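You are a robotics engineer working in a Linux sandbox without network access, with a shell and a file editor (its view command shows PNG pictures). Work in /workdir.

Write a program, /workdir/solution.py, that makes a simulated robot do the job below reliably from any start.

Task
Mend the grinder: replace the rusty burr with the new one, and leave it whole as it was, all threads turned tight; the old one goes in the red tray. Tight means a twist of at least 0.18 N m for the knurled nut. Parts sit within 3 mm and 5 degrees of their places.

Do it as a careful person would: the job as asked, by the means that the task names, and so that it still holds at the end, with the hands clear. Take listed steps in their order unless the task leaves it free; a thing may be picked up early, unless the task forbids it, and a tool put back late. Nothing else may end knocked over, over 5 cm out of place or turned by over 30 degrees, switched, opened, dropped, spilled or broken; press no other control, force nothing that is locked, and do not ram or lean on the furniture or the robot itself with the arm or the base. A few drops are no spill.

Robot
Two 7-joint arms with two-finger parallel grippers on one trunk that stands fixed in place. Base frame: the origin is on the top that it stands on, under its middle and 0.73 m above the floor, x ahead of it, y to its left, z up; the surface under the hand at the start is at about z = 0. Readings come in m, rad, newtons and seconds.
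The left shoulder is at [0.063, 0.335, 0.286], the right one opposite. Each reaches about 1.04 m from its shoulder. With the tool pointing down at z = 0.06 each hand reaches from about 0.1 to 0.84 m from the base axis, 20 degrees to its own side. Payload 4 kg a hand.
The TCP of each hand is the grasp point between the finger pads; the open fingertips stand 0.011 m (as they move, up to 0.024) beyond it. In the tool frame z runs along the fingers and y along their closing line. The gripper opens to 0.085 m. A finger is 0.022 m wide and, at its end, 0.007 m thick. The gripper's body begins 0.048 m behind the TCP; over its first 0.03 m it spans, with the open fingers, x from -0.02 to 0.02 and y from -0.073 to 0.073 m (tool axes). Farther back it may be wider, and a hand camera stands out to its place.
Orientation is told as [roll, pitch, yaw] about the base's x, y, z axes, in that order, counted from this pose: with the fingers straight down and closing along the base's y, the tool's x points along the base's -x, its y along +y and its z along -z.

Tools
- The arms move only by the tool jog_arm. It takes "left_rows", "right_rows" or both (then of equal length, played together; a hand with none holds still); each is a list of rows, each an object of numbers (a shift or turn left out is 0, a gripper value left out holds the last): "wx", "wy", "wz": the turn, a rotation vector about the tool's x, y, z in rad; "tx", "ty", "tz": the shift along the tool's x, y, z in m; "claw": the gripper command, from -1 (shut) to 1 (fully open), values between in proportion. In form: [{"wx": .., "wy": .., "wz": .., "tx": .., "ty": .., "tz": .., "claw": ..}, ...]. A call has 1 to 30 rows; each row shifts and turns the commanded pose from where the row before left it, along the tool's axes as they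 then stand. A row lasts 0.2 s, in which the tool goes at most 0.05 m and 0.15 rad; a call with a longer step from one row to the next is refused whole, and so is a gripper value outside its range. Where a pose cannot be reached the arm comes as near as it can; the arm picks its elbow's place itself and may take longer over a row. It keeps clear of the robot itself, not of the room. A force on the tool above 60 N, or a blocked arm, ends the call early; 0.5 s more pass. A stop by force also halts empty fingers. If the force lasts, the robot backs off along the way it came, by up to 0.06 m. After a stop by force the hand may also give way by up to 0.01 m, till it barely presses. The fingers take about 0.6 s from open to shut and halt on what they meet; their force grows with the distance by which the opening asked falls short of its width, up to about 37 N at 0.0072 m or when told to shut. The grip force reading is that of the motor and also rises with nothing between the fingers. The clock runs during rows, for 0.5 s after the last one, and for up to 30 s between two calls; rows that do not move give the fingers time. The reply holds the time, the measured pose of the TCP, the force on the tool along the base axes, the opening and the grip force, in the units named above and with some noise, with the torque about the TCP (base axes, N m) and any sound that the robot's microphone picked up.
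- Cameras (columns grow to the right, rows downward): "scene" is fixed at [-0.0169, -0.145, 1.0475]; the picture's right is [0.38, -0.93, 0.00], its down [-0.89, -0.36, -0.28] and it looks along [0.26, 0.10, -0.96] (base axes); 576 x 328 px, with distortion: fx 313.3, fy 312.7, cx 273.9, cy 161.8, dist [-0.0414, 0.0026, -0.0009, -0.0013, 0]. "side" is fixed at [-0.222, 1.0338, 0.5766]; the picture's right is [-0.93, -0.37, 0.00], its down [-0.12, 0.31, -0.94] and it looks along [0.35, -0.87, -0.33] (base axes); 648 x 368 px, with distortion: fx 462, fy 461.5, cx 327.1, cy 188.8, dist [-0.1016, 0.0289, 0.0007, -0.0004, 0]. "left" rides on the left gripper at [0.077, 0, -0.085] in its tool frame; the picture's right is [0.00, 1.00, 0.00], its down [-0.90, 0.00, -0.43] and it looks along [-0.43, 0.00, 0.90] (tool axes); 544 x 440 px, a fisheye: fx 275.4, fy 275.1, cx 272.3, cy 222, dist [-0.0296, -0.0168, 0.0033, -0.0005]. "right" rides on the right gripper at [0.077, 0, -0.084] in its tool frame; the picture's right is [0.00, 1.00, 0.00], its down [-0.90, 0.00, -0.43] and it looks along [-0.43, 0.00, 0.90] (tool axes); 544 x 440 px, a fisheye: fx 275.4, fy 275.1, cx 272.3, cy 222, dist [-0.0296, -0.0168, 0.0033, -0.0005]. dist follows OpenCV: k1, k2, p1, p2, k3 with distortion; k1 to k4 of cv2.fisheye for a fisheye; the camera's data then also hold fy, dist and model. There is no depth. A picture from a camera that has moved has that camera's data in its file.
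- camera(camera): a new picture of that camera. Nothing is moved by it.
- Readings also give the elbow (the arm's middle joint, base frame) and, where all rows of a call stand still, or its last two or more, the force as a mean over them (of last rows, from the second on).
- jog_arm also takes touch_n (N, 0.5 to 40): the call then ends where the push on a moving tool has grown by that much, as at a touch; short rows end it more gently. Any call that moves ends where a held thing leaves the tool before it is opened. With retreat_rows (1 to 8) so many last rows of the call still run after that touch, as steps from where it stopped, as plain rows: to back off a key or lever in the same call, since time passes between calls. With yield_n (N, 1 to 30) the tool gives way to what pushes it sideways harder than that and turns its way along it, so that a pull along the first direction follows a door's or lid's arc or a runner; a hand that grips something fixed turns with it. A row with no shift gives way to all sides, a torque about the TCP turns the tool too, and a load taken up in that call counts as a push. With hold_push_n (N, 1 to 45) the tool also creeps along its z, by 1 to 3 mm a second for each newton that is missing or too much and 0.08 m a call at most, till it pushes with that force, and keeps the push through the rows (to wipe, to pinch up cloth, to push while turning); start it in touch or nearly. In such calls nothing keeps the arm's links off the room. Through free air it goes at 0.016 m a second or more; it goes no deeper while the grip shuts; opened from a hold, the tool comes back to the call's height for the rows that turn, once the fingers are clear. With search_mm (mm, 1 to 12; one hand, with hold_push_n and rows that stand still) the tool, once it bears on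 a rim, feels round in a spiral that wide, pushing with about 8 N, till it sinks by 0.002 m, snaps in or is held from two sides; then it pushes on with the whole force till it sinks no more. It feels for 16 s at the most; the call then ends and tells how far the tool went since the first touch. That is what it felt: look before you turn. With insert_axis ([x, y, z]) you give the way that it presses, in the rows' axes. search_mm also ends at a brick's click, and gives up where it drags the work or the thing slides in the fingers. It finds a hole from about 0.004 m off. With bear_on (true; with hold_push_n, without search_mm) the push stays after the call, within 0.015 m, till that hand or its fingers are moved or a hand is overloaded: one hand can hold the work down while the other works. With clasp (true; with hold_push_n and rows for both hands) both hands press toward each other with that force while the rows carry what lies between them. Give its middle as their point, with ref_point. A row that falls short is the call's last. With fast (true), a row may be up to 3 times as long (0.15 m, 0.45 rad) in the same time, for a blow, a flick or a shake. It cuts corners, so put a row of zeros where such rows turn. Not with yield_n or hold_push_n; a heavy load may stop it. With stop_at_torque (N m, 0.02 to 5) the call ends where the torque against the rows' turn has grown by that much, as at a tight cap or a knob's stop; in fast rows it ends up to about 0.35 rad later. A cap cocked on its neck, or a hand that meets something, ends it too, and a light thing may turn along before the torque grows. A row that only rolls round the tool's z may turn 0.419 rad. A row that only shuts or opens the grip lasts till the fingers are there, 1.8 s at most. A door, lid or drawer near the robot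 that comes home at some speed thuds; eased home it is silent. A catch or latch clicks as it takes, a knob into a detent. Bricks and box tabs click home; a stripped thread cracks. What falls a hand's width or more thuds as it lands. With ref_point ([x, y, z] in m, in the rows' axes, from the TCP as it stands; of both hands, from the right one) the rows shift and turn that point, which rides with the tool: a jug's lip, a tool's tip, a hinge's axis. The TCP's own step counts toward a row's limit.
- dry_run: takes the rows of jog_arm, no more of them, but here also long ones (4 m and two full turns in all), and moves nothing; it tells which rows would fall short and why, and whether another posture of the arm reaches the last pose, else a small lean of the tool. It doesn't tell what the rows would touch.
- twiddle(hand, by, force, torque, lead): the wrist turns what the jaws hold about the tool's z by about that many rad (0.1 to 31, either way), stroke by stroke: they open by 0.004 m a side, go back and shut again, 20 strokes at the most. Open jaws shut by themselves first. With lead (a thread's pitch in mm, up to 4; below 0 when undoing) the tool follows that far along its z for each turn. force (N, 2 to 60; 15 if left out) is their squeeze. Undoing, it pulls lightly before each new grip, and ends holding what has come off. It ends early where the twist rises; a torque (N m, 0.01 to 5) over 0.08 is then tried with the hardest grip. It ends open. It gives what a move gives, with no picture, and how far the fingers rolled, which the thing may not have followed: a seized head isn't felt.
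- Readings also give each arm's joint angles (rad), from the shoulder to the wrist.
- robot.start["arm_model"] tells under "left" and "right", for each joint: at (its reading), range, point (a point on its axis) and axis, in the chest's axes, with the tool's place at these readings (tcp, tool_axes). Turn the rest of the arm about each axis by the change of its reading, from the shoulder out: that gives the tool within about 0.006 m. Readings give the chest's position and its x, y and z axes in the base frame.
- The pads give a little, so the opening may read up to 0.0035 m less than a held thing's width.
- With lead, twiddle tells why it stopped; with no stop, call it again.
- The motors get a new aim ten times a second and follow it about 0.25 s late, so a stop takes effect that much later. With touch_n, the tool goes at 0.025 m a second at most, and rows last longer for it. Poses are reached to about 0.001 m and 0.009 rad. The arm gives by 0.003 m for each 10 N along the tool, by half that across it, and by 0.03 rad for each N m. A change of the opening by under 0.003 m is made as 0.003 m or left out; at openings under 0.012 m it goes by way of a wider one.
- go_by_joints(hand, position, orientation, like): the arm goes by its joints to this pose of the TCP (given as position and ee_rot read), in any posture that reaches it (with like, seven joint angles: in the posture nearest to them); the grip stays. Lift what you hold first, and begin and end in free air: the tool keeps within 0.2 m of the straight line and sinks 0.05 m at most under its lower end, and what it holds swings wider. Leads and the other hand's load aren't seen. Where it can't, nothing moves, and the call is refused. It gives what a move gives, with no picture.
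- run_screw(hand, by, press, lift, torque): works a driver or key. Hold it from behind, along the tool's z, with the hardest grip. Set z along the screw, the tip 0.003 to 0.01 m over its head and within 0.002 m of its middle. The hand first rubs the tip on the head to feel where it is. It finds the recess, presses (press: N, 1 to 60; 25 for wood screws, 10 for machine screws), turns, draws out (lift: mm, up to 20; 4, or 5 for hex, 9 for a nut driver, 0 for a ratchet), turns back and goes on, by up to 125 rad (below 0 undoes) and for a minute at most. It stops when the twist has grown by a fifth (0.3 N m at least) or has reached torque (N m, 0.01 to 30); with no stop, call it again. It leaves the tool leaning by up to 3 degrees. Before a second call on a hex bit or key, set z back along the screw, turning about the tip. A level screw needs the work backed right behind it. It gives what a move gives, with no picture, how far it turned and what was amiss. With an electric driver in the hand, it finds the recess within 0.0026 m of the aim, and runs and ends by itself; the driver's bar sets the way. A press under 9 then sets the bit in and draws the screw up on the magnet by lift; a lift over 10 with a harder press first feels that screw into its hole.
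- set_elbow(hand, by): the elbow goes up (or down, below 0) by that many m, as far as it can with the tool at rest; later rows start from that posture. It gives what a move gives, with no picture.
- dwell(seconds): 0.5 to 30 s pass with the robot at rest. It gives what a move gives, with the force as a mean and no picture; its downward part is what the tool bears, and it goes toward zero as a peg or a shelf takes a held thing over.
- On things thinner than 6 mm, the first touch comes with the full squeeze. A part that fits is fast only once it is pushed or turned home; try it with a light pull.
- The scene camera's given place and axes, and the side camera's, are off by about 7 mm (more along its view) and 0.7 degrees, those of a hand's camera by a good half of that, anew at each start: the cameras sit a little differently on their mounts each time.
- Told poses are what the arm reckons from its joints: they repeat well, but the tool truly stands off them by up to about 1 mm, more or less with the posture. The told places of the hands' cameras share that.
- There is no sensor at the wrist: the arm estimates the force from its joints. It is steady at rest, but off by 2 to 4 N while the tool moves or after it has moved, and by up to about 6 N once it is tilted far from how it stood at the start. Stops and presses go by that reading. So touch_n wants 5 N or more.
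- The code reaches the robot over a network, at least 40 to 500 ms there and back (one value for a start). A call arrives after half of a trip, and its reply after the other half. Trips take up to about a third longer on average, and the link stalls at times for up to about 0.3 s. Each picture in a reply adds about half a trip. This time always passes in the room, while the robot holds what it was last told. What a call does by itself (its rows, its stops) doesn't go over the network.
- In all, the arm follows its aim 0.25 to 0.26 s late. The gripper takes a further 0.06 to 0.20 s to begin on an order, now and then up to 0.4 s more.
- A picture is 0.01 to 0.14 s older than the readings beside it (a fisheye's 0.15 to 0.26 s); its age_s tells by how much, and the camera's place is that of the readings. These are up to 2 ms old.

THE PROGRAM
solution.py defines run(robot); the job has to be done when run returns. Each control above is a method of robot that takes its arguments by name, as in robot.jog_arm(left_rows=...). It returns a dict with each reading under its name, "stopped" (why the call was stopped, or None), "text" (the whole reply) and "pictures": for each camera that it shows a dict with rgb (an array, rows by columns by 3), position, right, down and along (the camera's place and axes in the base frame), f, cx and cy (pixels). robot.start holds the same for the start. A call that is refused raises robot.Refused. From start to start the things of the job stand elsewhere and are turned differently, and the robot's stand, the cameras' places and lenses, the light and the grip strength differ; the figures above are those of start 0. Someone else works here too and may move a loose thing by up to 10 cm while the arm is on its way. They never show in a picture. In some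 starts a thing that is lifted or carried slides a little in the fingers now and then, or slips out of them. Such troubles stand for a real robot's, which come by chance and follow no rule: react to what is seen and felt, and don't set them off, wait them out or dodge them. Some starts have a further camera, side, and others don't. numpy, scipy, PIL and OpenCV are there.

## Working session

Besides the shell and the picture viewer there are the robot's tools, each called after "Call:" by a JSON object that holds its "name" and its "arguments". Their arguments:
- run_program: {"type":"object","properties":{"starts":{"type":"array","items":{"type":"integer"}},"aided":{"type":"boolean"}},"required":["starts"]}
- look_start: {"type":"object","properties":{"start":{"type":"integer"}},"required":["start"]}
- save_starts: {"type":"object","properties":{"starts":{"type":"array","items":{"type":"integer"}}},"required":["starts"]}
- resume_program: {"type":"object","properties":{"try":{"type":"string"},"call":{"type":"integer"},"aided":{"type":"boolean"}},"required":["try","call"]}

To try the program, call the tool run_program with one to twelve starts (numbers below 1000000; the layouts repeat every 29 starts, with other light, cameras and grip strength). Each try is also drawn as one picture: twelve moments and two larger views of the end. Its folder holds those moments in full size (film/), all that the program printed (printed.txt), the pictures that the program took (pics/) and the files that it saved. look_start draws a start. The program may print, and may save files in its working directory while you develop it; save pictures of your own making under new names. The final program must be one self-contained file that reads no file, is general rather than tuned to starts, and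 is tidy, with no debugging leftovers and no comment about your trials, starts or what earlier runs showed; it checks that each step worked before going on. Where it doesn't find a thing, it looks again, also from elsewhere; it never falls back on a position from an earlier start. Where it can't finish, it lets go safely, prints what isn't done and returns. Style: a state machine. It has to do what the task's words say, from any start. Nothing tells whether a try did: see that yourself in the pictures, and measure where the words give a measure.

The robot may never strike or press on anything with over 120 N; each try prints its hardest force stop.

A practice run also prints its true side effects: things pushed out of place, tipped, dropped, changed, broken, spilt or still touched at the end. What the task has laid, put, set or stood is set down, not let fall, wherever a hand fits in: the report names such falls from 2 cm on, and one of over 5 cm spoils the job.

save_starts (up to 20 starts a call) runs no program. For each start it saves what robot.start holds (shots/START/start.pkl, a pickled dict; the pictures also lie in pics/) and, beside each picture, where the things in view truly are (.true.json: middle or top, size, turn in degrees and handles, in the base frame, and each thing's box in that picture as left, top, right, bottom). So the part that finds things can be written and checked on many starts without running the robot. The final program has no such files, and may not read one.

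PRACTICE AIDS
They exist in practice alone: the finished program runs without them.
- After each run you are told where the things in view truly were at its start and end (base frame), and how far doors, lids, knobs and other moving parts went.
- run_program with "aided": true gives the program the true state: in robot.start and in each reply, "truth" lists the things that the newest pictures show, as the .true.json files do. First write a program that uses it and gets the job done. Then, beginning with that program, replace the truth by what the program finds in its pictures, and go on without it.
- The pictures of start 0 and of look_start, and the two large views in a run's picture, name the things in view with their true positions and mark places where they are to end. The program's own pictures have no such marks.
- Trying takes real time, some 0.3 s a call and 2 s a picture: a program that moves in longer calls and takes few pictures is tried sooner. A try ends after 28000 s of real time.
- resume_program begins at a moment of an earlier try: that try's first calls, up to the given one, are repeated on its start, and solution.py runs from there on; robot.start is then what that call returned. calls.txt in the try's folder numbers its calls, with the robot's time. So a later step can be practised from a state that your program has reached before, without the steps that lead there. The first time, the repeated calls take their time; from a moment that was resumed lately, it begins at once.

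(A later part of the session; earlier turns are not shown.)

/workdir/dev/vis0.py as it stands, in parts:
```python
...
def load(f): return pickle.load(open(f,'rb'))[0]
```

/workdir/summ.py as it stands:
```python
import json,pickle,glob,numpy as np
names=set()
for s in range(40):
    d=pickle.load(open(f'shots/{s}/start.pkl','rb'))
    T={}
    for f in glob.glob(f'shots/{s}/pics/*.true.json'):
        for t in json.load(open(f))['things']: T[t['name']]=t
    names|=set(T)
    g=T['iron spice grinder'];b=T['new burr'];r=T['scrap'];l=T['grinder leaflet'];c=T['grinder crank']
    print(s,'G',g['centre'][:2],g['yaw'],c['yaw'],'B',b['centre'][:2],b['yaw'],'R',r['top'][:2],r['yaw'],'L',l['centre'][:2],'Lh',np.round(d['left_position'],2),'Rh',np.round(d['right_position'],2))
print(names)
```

```bash
cd /workdir; cat dev/e5.py; echo ------; cat dev/e6.py; echo -----; cat /tmp/cal.py
```

```text
def azof(R): return np.degrees(np.arctan2(R[1,0],R[0,0]))
def run(robot):
    b=Bot(robot); H='right'
    T={t['name']:t for t in robot.start['truth']}
    G=np.array(T['knurled nut']['centre'])*[1,1,0]; B=np.array(T['new burr']['centre'])*[1,1,0]; RT=np.array(T['scrap']['top'])
    cy=T['grinder crank']['yaw']
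    Z=np.array([0,0,1.])
    def snap(n,*names,left=True):
        b.pic(H,'r_'+n)
        if left: b.pic('left','l_'+n)
        b.show(H,n); print('    q',b.last['right_joint angles'],b.last['right_elbow']); truth(b.r.camera(camera=H) if False else b.lastcam,*names)
    oc=b.pic
    def pic(c,name=None):
        o=b.r.camera(camera=c); b.lastcam=o; P=o['pictures'][c]
        cv2.imwrite(name+'.png',P['rgb'][...,::-1]); pickle.dump((P,{k:v for k,v in b.last.items() if k!='pictures'},o.get('truth')),open(name+'.pkl','wb'))
    b.pic=pic
    def fine(p,R,**k):
        b.move(H,p,R,**k); e0=b.pose(H)[0]-p
        b.move(H,p,R); e1=b.pose(H)[0]-p
        print('    err',(e0*1000).round(1),(e1*1000).round(1),np.degrees(Rot.from_matrix(b.pose(H)[1].T@R).as_rotvec()).round(2))
    b.move('left',[0.32,0.25,0.33],Ra(170))
    b.move('left',G+[0.11,0.17,0.24],Ra(237,20)); b.move('left',G+[0.10,0.155,0.19],Ra(237,55)); b.show('left'); print(b.last['left_joint angles'])
    b.move(H,[0.3,-0.15,0.34],Ra(120),claw=cl(0.04))
    fine(G+Z*0.2+[0.004,-0.007,0],Ra(120,42)); snap('top0','nut')
    fine(G+Z*0.24,Ra(65)); snap('top1',left=False)
    j=b.last['right_joint angles'][6]; print('j7',j)
    z=0.168+tips(0.026)
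    def roll(a):
        n=int(np.ceil(abs(a)/0.41)); return [{'wz':a/n}]*n
    b.call('jog_arm',right_rows=roll(j+2.7)); b.show(H); print(b.last['right_joint angles'])
    R=b.pose(H)[1]; az0=azof(R)
    fine(G+Z*z,Ra(az0),step=0.02)
    for i in range(10):
        b.call('jog_arm',right_rows=[{'claw':-1}]); b.show(H,'shut')
        b.call('jog_arm',right_rows=roll(-5.4)+[{'tz':-0.001}]); b.show(H,'turned')
        if i>=5:
            b.call('jog_arm',right_rows=[{'tz':-0.002},{},{}]); b.show(H,'pull')
            pic(H,f'r_u{i}'); truth(b.lastcam,'nut','iron')
            if b.last['right_contact_force'][2]>-3: break
            b.call('jog_arm',right_rows=[{'tz':0.002}])
        b.call('jog_arm',right_rows=[{'claw':cl(0.036)}]+roll(5.4)); b.show(H,'back'); print(b.last['right_joint angles'])
    p,R=b.pose(H); nutz=p[2]
    b.move(H,p+Z*0.03,R,step=0.015); b.call('jog_arm',right_rows=roll(2.7)); snap('nut_up','nut')
    def setdown(xy,z,R,name,opening):
        b.move(H,[xy[0],xy[1],b.pose(H)[0][2]],R)
        b.move(H,[xy[0],xy[1],z+0.008],R); b.show(H,'over')
        b.move(H,[xy[0],xy[1],z-0.008],R,step=0.0012,touch_n=5); b.show(H,'touch'); brief(b.last)
        pic(H,'r_'+name+'_down')
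        b.grip(H,opening); b.move(H,b.pose(H)[0]+Z*0.04,R,still=1); pic(H,'r_'+name+'_left'); truth(b.lastcam,name,'iron')
    setdown((0.34,-0.14),0.0285,Ra(60),'nut',0.04)
    # crank
    b.move(H,b.pose(H)[0]*[1,1,0]+Z*0.24,Ra(60)); fine(G+Z*0.23,Ra(cy)); snap('crank0')
    z=0.153+tips(0.02); fine(G+Z*z,Ra(cy),step=0.02); b.grip(H,0); snap('crank1','grinder crank')
    b.move(H,G+Z*(z+0.04),Ra(cy),step=0.008,still=1); snap('crank2','grinder crank','lid')
    b.move(H,G+Z*(z+0.07),Ra(cy))
    setdown((0.13,0.10),z-0.150,Ra(90),'grinder crank',0.04)
    # lid
    b.move(H,b.pose(H)[0]*[1,1,0]+Z*0.24,Ra(60),claw=cl(0.07)); fine(G+Z*0.22,Ra(60)); snap('lid0')
    z=0.138+tips(0.053); fine(G+Z*z,Ra(60),step=0.02); b.grip(H,0); snap('lid1','lid')
    b.move(H,G+Z*(z+0.06),Ra(60),step=0.008,still=1); snap('lid2','lid','hopper')
    b.move(H,G+Z*(z+0.08),Ra(60))
    setdown((0.34,-0.23),z-0.131,Ra(60),'lid',0.07)
    # hopper
    b.move(H,b.pose(H)[0]*[1,1,0]+Z*0.24,Ra(60),claw=cl(0.07)); fine(G+Z*0.21,Ra(60)); snap('hop0')
    z=0.119+tips(0.053); fine(G+Z*z,Ra(60),step=0.02); b.grip(H,0); snap('hop1','hopper')
    b.move(H,G+Z*(z+0.015),Ra(60),step=0.004,still=2); snap('hop15','hopper','ring')
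    b.move(H,G+Z*(z+0.105),Ra(60),step=0.02,still=1); snap('hop2','hopper','ring')
    setdown((0.34,-0.04),z-0.087,Ra(60),'brass',0.07)
    # ring
    R=Ra(120,42); f=np.array([np.cos(np.radians(120)),np.sin(np.radians(120)),0])
    b.move(H,b.pose(H)[0]*[1,1,0]+Z*0.24,Ra(60),claw=cl(0.065)); fine(G-0.007*f+Z*0.2,R); snap('ring0')
    z=0.079+0.0074+0.743*tips(0.045); fine(G-0.007*f+Z*z,R,step=0.02); snap('ring05'); b.grip(H,0); snap('ring1','ring')
    b.move(H,G-0.007*f+Z*(z+0.02),R,step=0.004,still=2); snap('ring15','ring','burr')
    b.move(H,G-0.007*f+Z*(z+0.125),R,step=0.02,still=1); snap('ring2','ring','burr')
    setdown((0.34,0.07),z-0.07,Ra(90,42),'ring',0.065)
    b.move(H,b.pose(H)[0]*[1,1,0]+Z*0.22,Ra(90,42),claw=cl(0.04)); fine(G-0.008*f+Z*0.2,R); snap('burr0','burr')
    z=0.091+0.0074+0.743*tips(0.016); fine(G-0.008*f+Z*z,R,step=0.02); snap('burr05'); b.grip(H,0); snap('burr1','burr')
    b.move(H,G-0.008*f+Z*(z+0.02),R,step=0.004,still=2); snap('burr15','burr')
    b.move(H,G-0.008*f+Z*(z+0.125),R,step=0.02,still=1); snap('burr2','burr')
    b.move(H,[0.23,-0.15,z+0.125],Ra(135,42))
    setdown(RT[:2],z-0.07+0.004,Ra(160,42),'burr',0.04)
    print(b.last['right_joint angles'],b.last['right_elbow'])
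    b.move(H,[0.23,-0.15,z+0.125],Ra(135,42)); fine(G-0.008*f+Z*0.2,R); snap('bare','burr')
    fine(G-0.008*f+Z*0.12,R); snap('bare1')
    fine(G-0.008*f+Z*0.22,R)
------
CORR=np.array(CORRV)
Z=np.array([0,0,1.])
def azof(R): return np.degrees(np.arctan2(R[1,0],R[0,0]))
def run(robot):
    b=Bot(robot); H='right'
    cmd=list(b.pose(H)); meas=b.pose
    b.pose=lambda h: tuple(cmd) if h==H else meas(h)
    def go(p,R=None,**k):
        R=cmd[1] if R is None else R
        p0=cmd[0].copy(); p=np.array(p,float)
        o=b.move(H,p,R,**k); m=meas(H)
        if o['stopped']:
            d=(p-p0)/np.linalg.norm(p-p0); cmd[0]=p0+d*((m[0]-p0)@d)
        else: cmd[0]=p
        cmd[1]=R
        print('      go',p.round(4),'err',((m[0]-cmd[0])*1000).round(1),np.degrees(Rot.from_matrix(m[1]@R.T).as_rotvec()).round(2),'F',o['right_contact_force'],'STOP' if o['stopped'] else '')
        return o
    def sync(): cmd[:]=meas(H)
    def pic(name,*names,c=H):
        o=b.r.camera(camera=c); P=o['pictures'][c]
        cv2.imwrite(c[0]+'_'+name+'.png',P['rgb'][...,::-1]); pickle.dump((P,{k:v for k,v in b.last.items() if k!='pictures'},o.get('truth')),open(c[0]+'_'+name+'.pkl','wb'))
        truth(o,*names); return View(P,CORR)
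    def locate(v,c,circles,reaches=(6,4,2.5,2)):
        c=np.array(c,float)
        for reach in reaches:
            obs=[(r,h,*edges(v,c+Z*h,r,reach)) for r,h in circles if r/0.12*275>reach*1.3]
            f=lambda x: np.concatenate([(((v.project(circ(np.r_[x,c[2]+h],r)[0])-q)*n).sum(1))[ok] for r,h,q,n,ok in obs])
            c[:2]=least_squares(f,c[:2],loss='cauchy',f_scale=max(.5,reach/3),x_scale=1e-3).x
        return c
    G=np.array([0.2154,-0.0056,0]); RG=Ra(120,42)
    #      name, truth name, foot, az, gap, corner height over foot, circles, seat z, catch z, offsets
    jobs=[('burr','new burr',[0.204,0.248,0.004],70,0.015,0.022,[(0.0075,0.03),(0.0043,0.03)],0.07,0.177,[3,2,1.2]),
          ('ring','ring',[0.341,0.077,0],90,0.045,0.009,[(0.0222,0.023),(0.0185,0.024)],0.07,0.076,[3,2,1.2]),
          ('hopper','brass',[0.339,-0.04,0],110,0.053,0.025,[(0.026,0.05),(0.0235,0.05)],0.087,0.094,[3,2,1.2]),
          ('lid','lid',[0.3396,-0.229,0],150,0.053,0.0075,[(0.026,0.0155),(0.0043,0.019)],0.131,0.177,[3,2,1.2]),
          ('crank','grinder crank',[0.1303,0.0999,0],120,0.0207,0.005,[(0.0103,0.014),(0.0043,0.014)],0.150,0.177,[3,2,1.2])]
    go([0.2,0.0,0.26],RG)
    b.move('left',[0.36,0.22,0.33],Ra(237,20))
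    for name,tn,foot,az,gap,hc,circles,seat,catch,offs in jobs:
        print('=====',name)
        R=Ra(az,42); f=np.array([np.cos(np.radians(az)),np.sin(np.radians(az)),0]); foot=np.array(foot,float)
        off=-(0.669*tips(gap)-0.0082)*f+Z*(hc+0.0074+0.743*tips(gap))
        go((foot+off)*[1,1,0]+Z*0.24,R,claw=cl(gap+0.022),still=1); pic(name+'_hi')
        go(foot+off+Z*0.05,still=1); v=pic(name+'_over',tn); foot=locate(v,foot,circles); print('  found',foot.round(4))
        go(foot+off,step=0.02); b.grip(H,0); b.show(H); pic(name+'_grip')
        go(foot+off+Z*0.03,step=0.015,still=1); v=pic(name+'_up',tn); p,Rm=meas(H); c=locate(v,p-off,circles); print('  inhand',((c-p+off)*1000).round(1))
        loc=Rm.T@(c-p)
        go(cmd[0]*[1,1,0]+Z*(0.21+off[2]))
        go(G-RG@loc+Z*0.21,RG)
        if name=='burr': b.move('left',G+[0.10,0.155,0.19],Ra(237,55))
        go(G-RG@loc+Z*0.185,RG,still=1)
        v=pic(name+'_above',tn); p,Rm=meas(H); c=locate(v,p+Rm@loc,circles,(3,2,2)); loc=Rm.T@(c-p); print('  part at',c.round(4))
        fg=np.array([-.5,.866,0])
        for i,d in enumerate(offs+[0]):
            T=G-RG@loc+fg*d*1e-3*(-1)**i
            go(T+Z*(catch+0.006),step=0.02)
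            o=go(T+Z*(max(catch-0.010,seat-0.004)),step=0.001,touch_n=5)
            p,Rm=meas(H); print('  OFFSET',d,'foot',((p+Rm@loc-G)*1000).round(1),o['stopped'] is not None)
            v=pic(f'{name}_try{i}',tn,'iron'); pic(f'{name}_try{i}',c='left')
            if d: go(T+Z*(catch+0.006),step=0.005)
        if catch>0.17:
            o=go(T+Z*(seat+0.004),step=0.004,touch_n=6)
            o=go(T+Z*(seat-0.004),step=0.001,touch_n=5)
        p,Rm=meas(H); print('  SEAT',((p+Rm@loc-G)*1000).round(1))
        b.grip(H,gap+0.02); pic(name+'_rel',tn,'iron')
        go(cmd[0]*[1,1,0]+Z*0.215,step=0.03,still=1); pic(name+'_done',tn,'iron'); pic(name+'_done',c='left')
        go(cmd[0]*[1,1,0]+Z*0.25)
    print('===== nut')
    foot=np.array([0.34,-0.14,0]); circles=[(0.0129,0.016),(0.0042,0.016)]
    go(foot+Z*0.24,Ra(130,42),claw=cl(0.045),still=1); pic('nut_hi')
    go(foot+Z*0.08,Ra(130,42),still=1); v=pic('nut_top'); print(locate(v,foot,circles))
    go(foot+Z*0.08,Ra(40),still=1); v=pic('nut_over','nut'); foot=locate(v,foot,circles); print(foot)
    off=Z*(0.004+tips(0.026)); go(foot+off,step=0.02); b.grip(H,0)
    go(foot+off+Z*0.03,step=0.015,still=1); v=pic('nut_up','nut'); p,Rm=meas(H); c=locate(v,p-off,circles); print('  inhand',((c-p+off)*1000).round(1)); loc=Rm.T@(c-p)
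    go(foot+Z*0.24); RN=Ra(130); go(G-RN@loc+Z*0.21,RN); print(b.last['right_joint angles'])
    for i,d in enumerate([3,2,1.2,0]):
        T=G-RN@loc+RN[:,0]*d*1e-3*(-1)**i
        go(T+Z*0.183,step=0.02)
        o=go(T+Z*0.167,step=0.001,touch_n=5)
        p,Rm=meas(H); print('  OFFSET',d,'foot',((p+Rm@loc-G)*1000).round(1),o['stopped'] is not None)
        v=pic(f'nut_try{i}','nut','iron'); pic(f'nut_try{i}',c='left')
        if d: go(T+Z*0.183,step=0.005)
    def roll(a):
        n=int(np.ceil(abs(a)/0.41)); return [{'wz':a/n}]*n
    for i in range(9):
        a=b.last['right_joint angles'][6]+2.6
        o=b.call('jog_arm',right_rows=roll(a),hold_push_n=5,stop_at_torque=0.15); b.show(H,'turned'); brief(o); pic(f'nut_s{i}','nut','iron','grinder crank')
        if o['stopped']: break
        b.call('jog_arm',right_rows=[{'claw':cl(0.036)}]+roll(-5.2)); b.call('jog_arm',right_rows=[{'claw':-1}]); b.show(H,'shut')
    o=b.call('twiddle',hand=H,by=3,force=30,torque=0.3,lead=1.25); b.show(H); brief(o); pic('nut_tight','nut','iron','grinder crank')
    sync(); go(cmd[0]+Z*0.05)
-----
import sys; sys.path.insert(0,'/workdir/dev')
from vis0 import *
D='/workdir/runs/007_start2/r_'
# circles: name:(object, r, z, free r, free z)
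C={'foot':('G',0.056,0.002),'nuto':('G',0.013,0.18),'lid':('G',0.0265,0.146),'hubo':('G',0.0103,0.164),'ringo':('G',0.0226,0.094),'ringi':('G',0.019,0.094),'hopo':('G',0.0265,0.137),'recess':('G',0.0235,0.075),'tip':('G',0.003,0.177)}
use={'top0':['foot','nuto'],'top1':['foot','nuto','lid'],'nut_up':['foot','lid'],'crank0':['foot','lid'],'lid0':['foot','lid'],'hop0':['foot','hopo'],'ring0':['foot','ringo','ringi','tip'],'u6':['foot','lid'],'bare':['foot','recess','tip'],'bare1':['foot','recess','tip'],'burr0':['foot','recess','tip'],'hop2':['foot','ringo']}
V={k:View(load(D+k+'.pkl')) for k in use}
names=list(C); x=np.r_[np.zeros(6),0.215,-0.005,[C[n][1] for n in names],[C[n][2] for n in names]]; x0=x.copy()
N=len(names)
sig=np.r_[[.004]*3,[.007]*3,.01,.01,[0.002]*N,[0.0003 if n in('nuto','ringo','ringi','hopo','tip') else 0.003 for n in names]]
for reach in [9,7,5,3,2,2,1.5]:
    obs=[]
    for k in use:
        V[k].set(x[:6])
        for n in use[k]:
            if reach>3 and n not in('foot','lid','nuto'): continue
            i=names.index(n); obs.append((k,i,*edges(V[k],np.r_[x[6:8],x[8+N+i]],x[8+i],reach)))
    def res(x,parts=False):
        for v in V.values(): v.set(x[:6])
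        r=[(((V[k].project(circ(np.r_[x[6:8],x[8+N+i]],x[8+i])[0])-q)*n).sum(1))[ok] for k,i,q,n,ok in obs]
        return r if parts else np.concatenate(r+[(x-x0)/sig*.5])
    x=least_squares(res,x,loss='cauchy',f_scale=max(0.4,reach/4),x_scale=sig).x
    print(reach,(x[:3]*1e3).round(2),np.degrees(x[3:6]).round(2),x[6:8].round(4))
for i,n in enumerate(names): print(n,x[8+i].round(4),x[8+N+i].round(4))
for o,r in zip(obs,res(x,True)): print(o[0],names[o[1]],len(r),np.median(r).round(2),np.median(abs(r)).round(2),end=' | ')
np.save('/tmp/corr2.npy',x[:6])
```

```bash
cd /workdir; python summ.py | head -32; cat dev/mont.py; cat dev/geo.py; ls runs/007_start2 | head -100 | tr '\n' ' '
```

```text
0 G [0.316, 0.079] 14.0 14.0 B [0.214, 0.279] -103.0 R [0.196, -0.305] -62.0 L [0.548, -0.032] Lh [0.33 0.17 0.43] Rh [ 0.36 -0.12  0.44]
1 G [0.321, 0.101] 73.0 73.0 B [0.247, 0.255] -85.0 R [0.227, -0.277] -107.0 L [0.602, -0.03] Lh [0.34 0.17 0.36] Rh [ 0.44 -0.14  0.35]
2 G [0.215, -0.005] 90.0 90.0 B [0.204, 0.248] -75.0 R [0.206, -0.269] -104.0 L [0.557, -0.025] Lh [0.36 0.11 0.41] Rh [ 0.37 -0.27  0.36]
3 G [0.318, -0.028] 107.0 107.0 B [0.224, 0.248] -105.0 R [0.209, -0.283] -108.0 L [0.549, -0.026] Lh [0.37 0.05 0.44] Rh [ 0.36 -0.28  0.37]
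4 G [0.214, 0.003] 88.0 88.0 B [0.224, 0.229] -114.0 R [0.213, -0.294] -72.0 L [0.549, -0.03] Lh [0.36 0.09 0.34] Rh [ 0.37 -0.27  0.39]
5 G [0.303, 0.082] 114.0 114.0 B [0.19, 0.285] -89.0 R [0.203, -0.273] -111.0 L [0.547, -0.028] Lh [0.33 0.18 0.39] Rh [ 0.37 -0.08  0.38]
6 G [0.279, 0.005] 92.0 92.0 B [0.255, 0.25] -78.0 R [0.248, -0.276] -113.0 L [0.603, -0.03] Lh [0.37 0.08 0.44] Rh [ 0.38 -0.25  0.35]
7 G [0.252, 0.036] 93.0 93.0 B [0.183, 0.282] -82.0 R [0.206, -0.289] -92.0 L [0.557, -0.025] Lh [0.42 0.19 0.34] Rh [ 0.33 -0.19  0.43]
8 G [0.322, 0.016] 118.0 118.0 B [0.214, 0.275] -97.0 R [0.201, -0.258] -98.0 L [0.557, -0.025] Lh [0.42 0.18 0.38] Rh [ 0.47 -0.28  0.34]
9 G [0.252, 0.045] 93.0 93.0 B [0.222, 0.245] -86.0 R [0.193, -0.293] -85.0 L [0.557, -0.025] Lh [0.36 0.12 0.38] Rh [ 0.35 -0.13  0.37]
10 G [0.265, -0.005] 90.0 90.0 B [0.278, 0.26] -71.0 R [0.221, -0.266] -70.0 L [0.605, -0.037] Lh [0.36 0.12 0.44] Rh [ 0.32 -0.19  0.43]
11 G [0.324, -0.004] 93.0 93.0 B [0.214, 0.282] -87.0 R [0.209, -0.289] -79.0 L [0.552, -0.03] Lh [0.37 0.08 0.34] Rh [ 0.32 -0.2   0.41]
12 G [0.229, 0.014] 88.0 88.0 B [0.204, 0.244] -107.0 R [0.185, -0.3] -102.0 L [0.555, -0.035] Lh [0.36 0.11 0.44] Rh [ 0.38 -0.26  0.38]
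13 G [0.278, 0.049] 101.0 101.0 B [0.228, 0.284] -87.0 R [0.195, -0.282] -115.0 L [0.557, -0.025] Lh [0.34 0.16 0.42] Rh [ 0.42 -0.19  0.36]
14 G [0.226, 0.006] 88.0 88.0 B [0.209, 0.229] -95.0 R [0.201, -0.305] -123.0 L [0.557, -0.025] Lh [0.37 0.06 0.43] Rh [ 0.41 -0.21  0.35]
15 G [0.316, 0.051] 127.0 127.0 B [0.224, 0.245] -82.0 R [0.199, -0.273] -61.0 L [0.557, -0.025] Lh [0.33 0.17 0.4 ] Rh [ 0.42 -0.18  0.36]
16 G [0.289, 0.103] 90.0 90.0 B [0.197, 0.246] -87.0 R [0.192, -0.282] -107.0 L [0.557, -0.025] Lh [0.49 0.39 0.37] Rh [ 0.37 -0.06  0.35]
17 G [0.247, 0.116] 90.0 90.0 B [0.203, 0.246] -88.0 R [0.203, -0.282] -70.0 L [0.557, -0.025] Lh [0.31 0.21 0.39] Rh [ 0.37 -0.06  0.4 ]
18 G [0.217, 0.01] 94.0 94.0 B [0.207, 0.258] -115.0 R [0.201, -0.298] -72.0 L [0.557, -0.025] Lh [0.36 0.1  0.4 ] Rh [ 0.47 -0.28  0.34]
19 G [0.277, 0.051] 68.0 68.0 B [0.219, 0.224] -109.0 R [0.191, -0.272] -88.0 L [0.557, -0.025] Lh [0.34 0.17 0.43] Rh [ 0.34 -0.17  0.41]
20 G [0.284, 0.1] 118.0 118.0 B [0.215, 0.26] -96.0 R [0.209, -0.259] -100.0 L [0.557, -0.025] Lh [0.32 0.19 0.44] Rh [ 0.37 -0.08  0.34]
21 G [0.247, 0.044] 90.0 90.0 B [0.191, 0.28] -91.0 R [0.192, -0.267] -105.0 L [0.557, -0.025] Lh [0.36 0.12 0.43] Rh [ 0.35 -0.13  0.41]
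22 G [0.308, 0.056] 69.0 69.0 B [0.27, 0.232] -107.0 R [0.192, -0.283] -83.0 L [0.607, -0.025] Lh [0.33 0.18 0.42] Rh [ 0.42 -0.19  0.36]
23 G [0.231, 0.012] 97.0 97.0 B [0.226, 0.203] -95.0 R [0.209, -0.279] -94.0 L [0.557, -0.025] Lh [0.36 0.11 0.39] Rh [ 0.33 -0.18  0.42]
24 G [0.289, 0.058] 101.0 101.0 B [0.225, 0.237] -100.0 R [0.209, -0.296] -103.0 L [0.557, -0.025] Lh [0.34 0.16 0.4 ] Rh [ 0.34 -0.16  0.41]
25 G [0.228, 0.0] 93.0 93.0 B [0.19, 0.24] -90.0 R [0.195, -0.309] -89.0 L [0.557, -0.025] Lh [0.37 0.06 0.43] Rh [ 0.36 -0.29  0.41]
26 G [0.328, 0.063] 97.0 97.0 B [0.271, 0.255] -85.0 R [0.239, -0.29] -71.0 L [0.607, -0.025] Lh [0.42 0.18 0.34] Rh [ 0.43 -0.17  0.34]
27 G [0.371, 0.084] 120.0 120.0 B [0.254, 0.23] -94.0 R [0.22, -0.277] -123.0 L [0.607, -0.025] Lh [0.47 0.28 0.35] Rh [ 0.43 -0.15  0.36]
28 G [0.215, -0.005] 90.0 90.0 B [0.221, 0.288] -69.0 R [0.208, -0.267] -76.0 L [0.551, -0.036] Lh [0.37 0.08 0.37] Rh [ 0.36 -0.29  0.4 ]
29 G [0.316, 0.08] 14.0 14.0 B [0.214, 0.279] -103.0 R [0.196, -0.305] -62.0 L [0.548, -0.032] Lh [0.34 0.16 0.41] Rh [ 0.44 -0.14  0.34]
30 G [0.321, 0.1] 73.0 73.0 B [0.247, 0.255] -85.0 R [0.227, -0.277] -107.0 L [0.602, -0.03] Lh [0.4  0.23 0.34] Rh [ 0.37 -0.09  0.37]
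31 G [0.215, -0.005] 90.0 90.0 B [0.204, 0.248] -75.0 R [0.206, -0.269] -104.0 L [0.557, -0.025] Lh [0.36 0.1  0.38] Rh [ 0.33 -0.18  0.42]
import sys,cv2,numpy as np
# mont.py out cols scale files...
out,cols,sc=sys.argv[1],int(sys.argv[2]),float(sys.argv[3])
ims=[]
for f in sys.argv[4:]:
    crop=None
    if '@' in f: f,crop=f.split('@')
    im=cv2.imread(f)
    if crop: a,b,c,d=map(int,crop.split(',')); im=im[b:d,a:c]
    im=cv2.resize(im,None,fx=sc,fy=sc,interpolation=cv2.INTER_CUBIC if sc>1 else cv2.INTER_AREA)
    cv2.putText(im,f.split('/')[-1][:-4],(4,14),0,0.5,(0,255,255),1)
    ims.append(im)
h=max(i.shape[0] for i in ims);w=max(i.shape[1] for i in ims)
W=np.zeros((h*((len(ims)+cols-1)//cols),w*cols,3),np.uint8)
for k,i in enumerate(ims): W[h*(k//cols):h*(k//cols)+i.shape[0],w*(k%cols):w*(k%cols)+i.shape[1]]=i
cv2.imwrite(out,W)
import numpy as np, cv2, pickle
def project(P,X):
    X=np.asarray(X,float); sh=X.shape[:-1]; d=X.reshape(-1,3)-P['position']
    x=d@P['right'];y=d@P['down'];z=d@P['along']
    k=P['dist']
    if P['model']=='fisheye':
        r=np.hypot(x,y)+1e-12; th=np.arctan2(r,z)
        td=th*(1+k[0]*th**2+k[1]*th**4+k[2]*th**6+k[3]*th**8)
        u=td*x/r;v=td*y/r
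    else:
        a=x/z;b=y/z;r2=a*a+b*b;g=1+k[0]*r2+k[1]*r2**2+k[4]*r2**3
        u=a*g+2*k[2]*a*b+k[3]*(r2+2*a*a);v=b*g+k[2]*(r2+2*b*b)+2*k[3]*a*b
    return np.stack([u*P['f']+P['cx'],v*P['fy']+P['cy']],-1).reshape(*sh,2)
def plane(P,c,ex,ey,w,h,res):
    u=(np.arange(int(w/res))-w/res/2+.5)*res;v=(np.arange(int(h/res))-h/res/2+.5)*res
    X=np.array(c)+u[None,:,None]*np.array(ex)+v[:,None,None]*np.array(ey)
    m=project(P,X).astype(np.float32)
    return cv2.remap(P['rgb'],m[...,0],m[...,1],cv2.INTER_CUBIC)
calls.txt film film.png l_bare.pkl l_bare.png l_bare1.pkl l_bare1.png l_burr0.pkl l_burr0.png l_burr05.pkl l_burr05.png l_burr1.pkl l_burr1.png l_burr15.pkl l_burr15.png l_burr2.pkl l_burr2.png l_crank0.pkl l_crank0.png l_crank1.pkl l_crank1.png l_crank2.pkl l_crank2.png l_hop0.pkl l_hop0.png l_hop1.pkl l_hop1.png l_hop15.pkl l_hop15.png l_hop2.pkl l_hop2.png l_lid0.pkl l_lid0.png l_lid1.pkl l_lid1.png l_lid2.pkl l_lid2.png l_nut_up.pkl l_nut_up.png l_ring0.pkl l_ring0.png l_ring05.pkl l_ring05.png l_ring1.pkl l_ring1.png l_ring15.pkl l_ring15.png l_ring2.pkl l_ring2.png l_top0.pkl l_top0.png pics printed.txt r_bare.pkl r_bare.png r_bare1.pkl r_bare1.png r_brass_down.pkl r_brass_down.png r_brass_left.pkl r_brass_left.png r_burr0.pkl r_burr0.png r_burr05.pkl r_burr05.png r_burr1.pkl r_burr1.png r_burr15.pkl r_burr15.png r_burr2.pkl r_burr2.png r_burr_down.pkl r_burr_down.png r_burr_left.pkl r_burr_left.png r_crank0.pkl r_crank0.png r_crank1.pkl r_crank1.png r_crank2.pkl r_crank2.png r_grinder crank_down.pkl r_grinder crank_down.png r_grinder crank_left.pkl r_grinder crank_left.png r_hop0.pkl r_hop0.png r_hop1.pkl r_hop1.png r_hop15.pkl r_hop15.png r_hop2.pkl r_hop2.png r_lid0.pkl r_lid0.png r_lid1.pkl r_lid1.png r_lid2.pkl r_lid2.png r_lid_down.pkl 
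```

```bash
cd /workdir; python dev/mont.py /tmp/m.png 3 0.8 shots/2/pics/*right.png shots/5/pics/*right.png shots/7/pics/*right.png shots/2/pics/*left.png shots/5/pics/*left.png shots/7/pics/*left.png; python - <<'E'
import pickle,json
s=pickle.load(open('/workdir/shots/2/start.pkl','rb'))
print(s.keys()); print(s['arm_model']['right']); print(s['text'][:1500])
E
```

```text
dict_keys(['stopped', 'text', 'time_s', 'left_position', 'left_ee_rot', 'left_contact_force', 'left_ft_torque', 'left_finger_gap', 'left_finger_force', 'left_joint angles', 'left_elbow', 'right_position', 'right_ee_rot', 'right_contact_force', 'right_ft_torque', 'right_finger_gap', 'right_finger_force', 'right_joint angles', 'right_elbow', 'chest position', 'chest axes', 'pictures', 'arm_model'])
{'at': [2.02441, -0.49009, 1.25751, 1.69559, 0.46722, 1.60396, 2.35166], 'range': [[-3.05433, 3.05433], [-2.19911, 2.19911], [-3.05433, 3.05433], [0.03491, 2.53073], [-3.05433, 3.05433], [-2.04204, 2.04204], [-3.05433, 3.05433]], 'point': [[0.06, -0.33, -0.1283], [0.0648, -0.3276, 0.0], [0.114, -0.4139, 0.1856], [0.1532, -0.499, 0.3741], [0.296, -0.3473, 0.3841], [0.3705, -0.2721, 0.3877], [0.3708, -0.2721, 0.2202]], 'axis': [[0.0, 0.0, 1.0], [-0.8989, -0.4382, 0.0], [-0.2063, 0.4232, -0.8823], [-0.6448, 0.6194, 0.4479], [-0.7046, -0.7088, -0.0341], [-0.7091, 0.7051, -0.0026], [-0.0025, 0.0012, 1.0]], 'slides': [False, False, False, False, False, False, False], 'tcp': [0.3712, -0.2723, 0.0782], 'tool_axes': [[-1.0, 0.0017, -0.0025], [0.0017, 1.0, -0.0011], [0.0025, -0.0012, -1.0]]}
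time_s: 0.0
left_position: [0.3608, 0.1072, 0.411]
left_ee_rot: [-0.002, 0.0, 0.0]
left_contact_force: [0.0, 0.1, -0.2]
left_ft_torque: [0.0, 0.01, 0.03]
left_finger_gap: 0.0853
left_finger_force: 0.1
left_joint angles: [0.562, 0.147, -0.086, 1.365, 0.012, 1.628, 2.494]
left_elbow: [0.114, 0.3019, 0.702]
right_position: [0.3713, -0.2725, 0.3637]
right_ee_rot: [-0.002, -0.002, -0.002]
right_contact_force: [0.0, 0.0, 0.0]
right_ft_torque: [0.0, 0.0, 0.0]
right_finger_gap: 0.0853
right_finger_force: 0.1
right_joint angles: [2.025, -0.49, 1.258, 1.696, 0.468, 1.604, 2.351]
right_elbow: [0.153, -0.4989, 0.6599]
chest position: [-0.0, 0.0, 0.2859]
chest axes: [[1.0, 0.0004, 0.0], [-0.0004, 1.0, 0.0], [0.0, 0.0, 1.0]]
```

View /tmp/m.png

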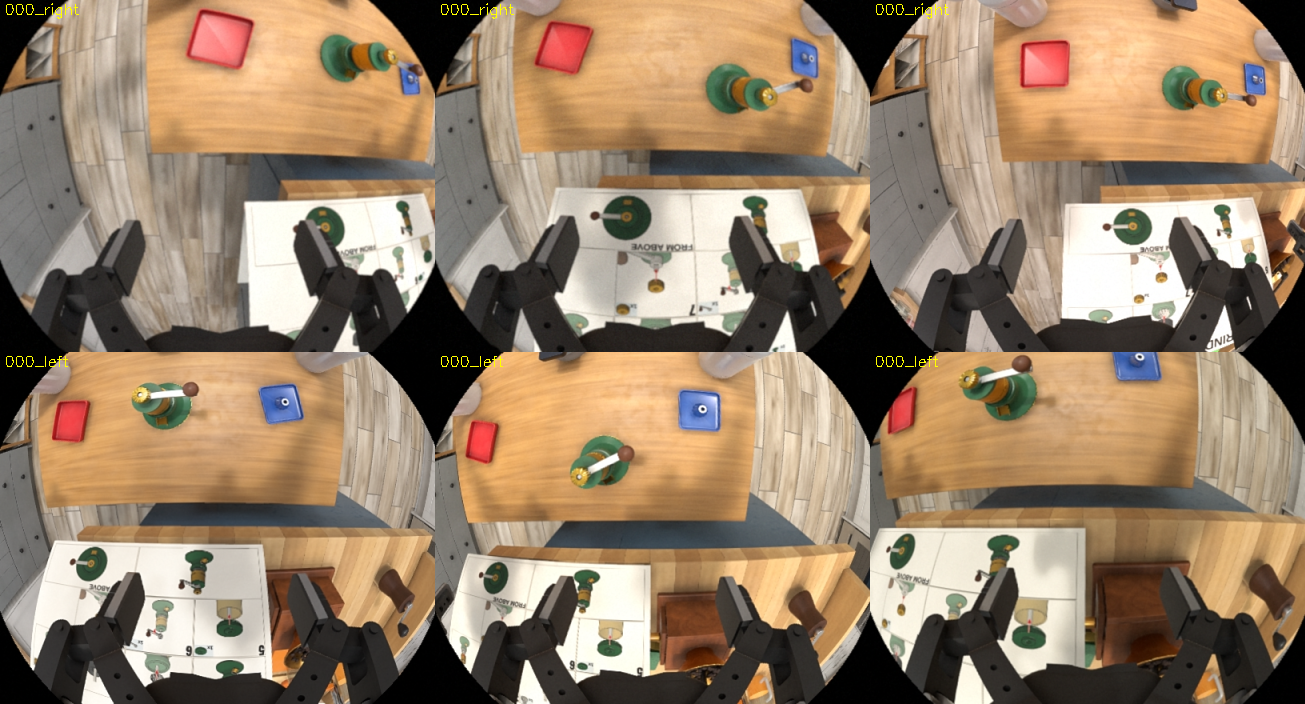

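```bash
cd /workdir/runs/008_start2; python ../../dev/mont.py /tmp/m2.png 4 0.7 r_burr_over.png r_burr_up.png r_burr_above.png r_burr_done.png r_ring_over.png r_ring_up.png r_ring_above.png r_ring_done.png r_hopper_over.png r_hopper_up.png r_hopper_above.png r_hopper_done.png r_lid_hi.png r_crank_hi.png r_nut_hi.png r_nut_top.png; cat ../007_start2/printed.txt | cut -c1-220 | head -90
```

```text
 t 5.8 left [0.315, 0.1506, 0.1897] [-0.2 55.  56.7] F [3.6, -2.6, -1.1] T [0.18, 0.41, -0.34] gap 0.0853 0.1 stop None
[-0.014, 0.585, 0.101, 2.018, -0.754, 1.374, 2.756]
    err [-0.5  0.4  1.3] [-0.4  0.3  0.3] [-0.22  0.12 -0.08]
top0 t 10.7 right [0.2186, -0.0117, 0.2003] [ -0.3  41.9 -60.1] F [0.1, 0.5, -0.9] T [-0.15, 0.04, 0.04] gap 0.0405 0.1 stop None
    q [1.154, 0.363, 0.852, 2.271, -1.1, 1.199, 2.527] [0.129, -0.1928, 0.678]
    T knurled nut [0.215, -0.005, 0.172] 90.0 0 [0.164, 0.18]
    err [ 0.2 -0.4 -0.1] [-0.1  0.6 -0.2] [-0.17 -0.17  0.12]
top1 t 14.2 right [0.2149, -0.0044, 0.2398] [  -0.2    0.2 -114.9] F [0.2, 0.0, -0.2] T [0.0, 0.16, -0.18] gap 0.0405 0.1 stop None
    q [2.164, 0.606, 1.616, 1.897, -0.63, 1.33, 0.77] [-0.067, -0.1199, 0.628]
j7 0.77
 t 18.9 right [0.2152, -0.0048, 0.2394] [ 0.1  0.  46.3] F [-0.3, 0.9, 0.1] T [-0.3, -0.09, -0.2] gap 0.0405 0.0 stop None
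[2.15, 0.731, 1.738, 1.895, -0.728, 1.438, -2.573]
    err [0.2 0.  0.6] [ 0.  -0.3 -0.6] [ 0.11  0.   -0.29]
shut t 22.2 right [0.2152, -0.0055, 0.1914] [ 0.  0. 46.] F [-1.8, 0.2, -0.1] T [-0.24, -0.33, 0.17] gap 0.0265 32.6 stop None
turned t 27.0 right [0.2145, -0.0049, 0.1929] [ 0.2 -0.2 -4.3] F [-2.8, 1.4, -0.4] T [-0.24, -0.18, -0.05] gap 0.0255 32.8 stop None
back t 32.1 right [0.2147, -0.0046, 0.1928] [-0.2  0.  45.9] F [-1.4, 1.3, 0.5] T [-0.21, -0.17, -0.06] gap 0.036 0.0 stop None
[2.112, 0.731, 1.6, 1.984, -0.766, 1.285, -2.576]
shut t 33.1 right [0.2149, -0.0054, 0.1933] [ 0.1  0.  46.2] F [-0.3, -0.1, 0.4] T [-0.31, -0.16, -0.06] gap 0.0269 33.0 stop None
turned t 37.9 right [0.2152, -0.0051, 0.1946] [ 0.4 -0.4 -4.6] F [1.3, 0.6, 1.0] T [-0.1, -0.25, 0.06] gap 0.0269 33.0 stop None
back t 43.0 right [0.2145, -0.0046, 0.1944] [-0.3  0.  46.1] F [1.3, 1.5, -1.4] T [-0.27, 0.2, -0.1] gap 0.036 0.1 stop None
[2.117, 0.726, 1.6, 1.981, -0.757, 1.283, -2.583]
shut t 44.1 right [0.2151, -0.0052, 0.1943] [-0.4  0.  46.2] F [2.3, -0.1, -0.8] T [-0.4, 0.16, -0.01] gap 0.0265 32.8 stop None
turned t 48.9 right [0.2153, -0.005, 0.1954] [ 0.3 -0.4 -4.4] F [2.1, 1.9, 1.2] T [-0.29, 0.0, 0.09] gap 0.0255 33.0 stop None
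back t 54.1 right [0.2141, -0.0046, 0.1947] [-0.3  0.  46.2] F [-1.3, 0.7, 0.6] T [-0.26, -0.19, 0.21] gap 0.036 0.1 stop None
[2.117, 0.745, 1.621, 1.981, -0.773, 1.304, -2.562]
shut t 55.0 right [0.2148, -0.0054, 0.1954] [-0.4  0.  46.1] F [0.1, -1.0, 1.7] T [-0.25, -0.14, -0.05] gap 0.0269 32.8 stop None
turned t 59.8 right [0.2152, -0.0049, 0.1966] [ 0.3 -0.2 -4.5] F [1.8, 1.3, 2.2] T [-0.35, -0.06, -0.07] gap 0.0269 32.8 stop None
back t 64.8 right [0.2146, -0.0044, 0.1964] [-0.1  0.2 46. ] F [-0.2, 0.3, -0.5] T [-0.11, -0.06, -0.13] gap 0.0357 0.0 stop None
[2.114, 0.737, 1.614, 1.976, -0.766, 1.304, -2.571]
shut t 65.9 right [0.215, -0.0053, 0.196] [-0.1  0.2 46.1] F [0.7, -0.9, 0.0] T [-0.2, 0.01, -0.11] gap 0.0265 32.8 stop None
turned t 70.8 right [0.2151, -0.0051, 0.1973] [ 0.2 -0.1 -4.6] F [1.3, 1.0, 1.2] T [-0.12, -0.12, 0.02] gap 0.0265 32.7 stop None
back t 75.9 right [0.2149, -0.0052, 0.1974] [-0.4  0.  45.7] F [-0.2, 2.0, -0.6] T [-0.44, 0.05, 0.01] gap 0.0364 0.1 stop None
[2.119, 0.735, 1.62, 1.976, -0.761, 1.302, -2.58]
shut t 77.1 right [0.2149, -0.0053, 0.1971] [-0.4  0.  46.1] F [1.1, 1.2, 0.6] T [-0.53, 0.04, -0.19] gap 0.0265 32.6 stop None
turned t 81.9 right [0.2151, -0.005, 0.1985] [ 0.3 -0.3 -4.5] F [-0.3, 0.1, 1.3] T [-0.32, -0.28, -0.07] gap 0.0265 33.0 stop None
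pull t 83.1 right [0.2152, -0.005, 0.1985] [ 0.2 -0.1 -4.5] F [-0.1, 1.4, -3.6] T [-0.34, -0.27, -0.1] gap 0.0265 32.6 stop None
    T iron spice grinder [0.215, -0.005, 0.089] 90.0 0 [0.0, 0.177]
    T knurled nut [0.215, -0.005, 0.178] 133.0 0 [0.17, 0.186]
back t 88.9 right [0.2143, -0.0051, 0.1981] [-0.4 -0.2 45.6] F [-0.7, 0.6, 0.0] T [-0.16, -0.07, -0.1] gap 0.0364 0.1 stop None
[2.124, 0.733, 1.621, 1.977, -0.759, 1.299, -2.585]
shut t 90.1 right [0.2145, -0.0056, 0.1977] [-0.3  0.4 46.2] F [-0.5, -0.8, 0.3] T [-0.5, -0.24, 0.07] gap 0.0269 32.9 stop None
turned t 94.9 right [0.2149, -0.0047, 0.1991] [ 0.2  0.  -4.4] F [-1.0, 0.5, 0.5] T [-0.24, 0.0, -0.11] gap 0.0269 32.7 stop None
pull t 96.1 right [0.2149, -0.0047, 0.1991] [ 0.3  0.1 -4.4] F [-0.6, 1.3, -5.6] T [-0.17, -0.03, -0.09] gap 0.0269 33.2 stop None
    T iron spice grinder [0.215, -0.005, 0.089] 90.0 0 [0.0, 0.177]
    T knurled nut [0.215, -0.005, 0.179] 81.0 0 [0.171, 0.187]
back t 102.2 right [0.2142, -0.0047, 0.1991] [-0.4  0.  46.2] F [-0.8, 0.3, -0.8] T [-0.27, -0.14, -0.07] gap 0.036 0.0 stop None
[2.124, 0.745, 1.635, 1.974, -0.768, 1.318, -2.564]
shut t 103.4 right [0.2148, -0.0053, 0.1986] [-0.2 -0.2 46.1] F [0.0, -0.8, -0.2] T [-0.5, -0.31, 0.01] gap 0.0255 32.6 stop None
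turned t 108.1 right [0.2149, -0.0048, 0.1994] [-0.1  0.  -4.6] F [-0.1, 0.7, -0.1] T [-0.29, -0.08, -0.03] gap 0.0255 32.5 stop None
pull t 109.3 right [0.2148, -0.0051, 0.2017] [-0.1  0.  -4.6] F [-0.6, 1.2, -0.6] T [-0.35, -0.03, -0.1] gap 0.0255 33.2 stop None
    T iron spice grinder [0.215, -0.005, 0.089] 90.0 0 [0.0, 0.177]
    T knurled nut [0.214, -0.005, 0.182] 31.0 0 [0.174, 0.19]
nut_up t 112.9 right [0.2139, -0.0046, 0.232] [-1.000e-01  1.000e-01 -1.591e+02] F [-0.6, 0.0, -1.7] T [-0.13, -0.09, 0.09] gap 0.0255 32.8 stop None
    q [1.285, 0.204, 0.19, 1.89, -0.045, 1.049, -0.71] [0.0902, -0.2479, 0.6979]
    T knurled nut [0.214, -0.004, 0.212] -124.0 0 [0.204, 0.22]
over t 116.3 right [0.3395, -0.1405, 0.0366] [ 1.000e-01 -2.000e-01 -1.198e+02] F [-0.9, -1.1, -0.4] T [-0.08, -0.1, -0.07] gap 0.0255 32.7 stop None
touch t 119.0 right [0.3399, -0.14, 0.0275] [ 1.000e-01 -2.000e-01 -1.198e+02] F [-1.5, -0.4, 1.7] T [0.06, -0.27, 0.09] gap 0.0255 32.6 stop stopped in row 11 (right hand): the force on the tool changed by as much as wa
   |right joints allow a turn about the tool's z of: [4.712, -3.84]
   |stopped in row 11 (right hand): the force on the tool changed by as much as was asked; the commanded pose now lies on the row's line, as far along as the tool got
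    T iron spice grinder [0.215, -0.005, 0.089] 90.0 0 [0.0, 0.177]
    T knurled nut [0.34, -0.14, 0.008] -84.0 0 [0.0, 0.016]
    err [ 1.1 -0.9 -0.4] [-0.1  0.4 -0.4] [-0.23  0.29 -0.01]
crank0 t 126.2 right [0.2149, -0.0046, 0.2296] [ -0.2  -0.3 -90. ] F [-0.2, 1.4, -0.9] T [-0.19, -0.03, -0.19] gap 0.0401 0.0 stop None
    q [0.686, 0.262, -0.543, 1.864, 0.154, 1.063, 0.283] [0.146, -0.2679, 0.6932]
    err [ 0.2 -0.4  0.4] [-0.4  0.2 -0.5] [ 0.   -0.11 -0.01]
crank1 t 129.5 right [0.2148, -0.0049, 0.1774] [  0.    0.2 -90. ] F [-1.1, 1.0, -0.6] T [-0.24, -0.14, 0.17] gap 0.0207 32.8 stop None
    q [0.714, 0.335, -0.52, 1.97, 0.213, 0.885, 0.225] [0.1661, -0.246, 0.684]
    T grinder crank [0.214, 0.033, 0.168] 91.0 4 [0.145, 0.191]
crank2 t 132.3 right [0.2144, -0.0045, 0.2174] [  0.    0.1 -90. ] F [-1.0, -0.6, -1.3] T [-0.08, -0.19, -0.18] gap 0.0207 33.1 stop None
    q [0.689, 0.274, -0.541, 1.897, 0.166, 1.012, 0.269] [0.149, -0.265, 0.6919]
    T hopper lid [0.215, -0.005, 0.141] 90.0 0 [0.131, 0.15]
    T grinder crank [0.214, 0.034, 0.208] 91.0 4 [0.185, 0.231]
over t 136.6 right [0.1307, 0.1, 0.0347] [  0.1   0.1 -90. ] F [-0.5, 0.5, 0.2] T [-0.23, -0.08, 0.0] gap 0.0207 32.7 stop None
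touch t 139.0 right [0.1303, 0.0999, 0.0266] [  0.    0.3 -90. ] F [-0.8, 0.2, 2.8] T [-0.08, 0.02, 0.06] gap 0.0207 32.8 stop stopped in row 9 (right hand): the force on the tool changed by as much as was asked; the com
   |right joints allow a turn about the tool's z of: [3.84, -4.014]
   |stopped in row 9 (right hand): the force on the tool changed by as much as was asked; the commanded pose now lies on the row's line, as far along as the tool got
    T iron spice grinder [0.215, -0.005, 0.089] 90.0 0 [0.0, 0.177]
    T grinder crank [0.13, 0.137, 0.02] 90.0 0 [0.0, 0.04]
    err [ 0.6  0.7 -0.2] [-0.2  0.  -0.2] [0.11 0.23 0.19]
lid0 t 145.5 right [0.2148, -0.005, 0.2198] [ 1.000e-01 -2.000e-01 -1.198e+02] F [-0.7, 1.7, 0.7] T [-0.31, -0.16, -0.08] gap 0.0704 0.1 stop None
    q [0.815, 0.251, -0.379, 1.892, 0.11, 1.021, -0.192] [0.1349, -0.259, 0.6939]
    err [ 0.   0.3 -0.5] [-0.1 -0.3  0.2] [ 0.11 -0.23  0.19]
lid1 t 149.7 right [0.2147, -0.0051, 0.1581] [-2.000e-01 -1.000e-01 -1.199e+02] F [0.1, 0.0, -0.6] T [-0.11, -0.02, -0.08] gap 0.0527 32.8 stop None
    q [0.838, 0.349, -0.361, 2.002, 0.162, 0.819, -0.241] [0.1592, -0.228, 0.6819]
    T hopper lid [0.215, -0.005, 0.141] 90.0 0 [0.131, 0.15]
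lid2 t 152.2 right [0.2153, -0.0053, 0.2186] [  -0.2    0.  -119.9] F [-0.2, 0.6, -2.7] T [-0.23, 0.03, -0.36] gap 0.0527 33.0 stop None
    q [0.805, 0.251, -0.386, 1.897, 0.106, 1.014, -0.187] [0.135, -0.26, 0.694]
    T brass hopper [0.215, -0.005, 0.112] 90.0 0 [0.087, 0.137]
    T hopper lid [0.215, -0.005, 0.201] 90.0 0 [0.191, 0.21]
over t 157.4 right [0.34, -0.2288, 0.0349] [-1.000e-01  3.000e-01 -1.199e+02] F [0.2, -0.1, 0.1] T [-0.05, 0.17, 0.11] gap 0.0527 32.7 stop None
```

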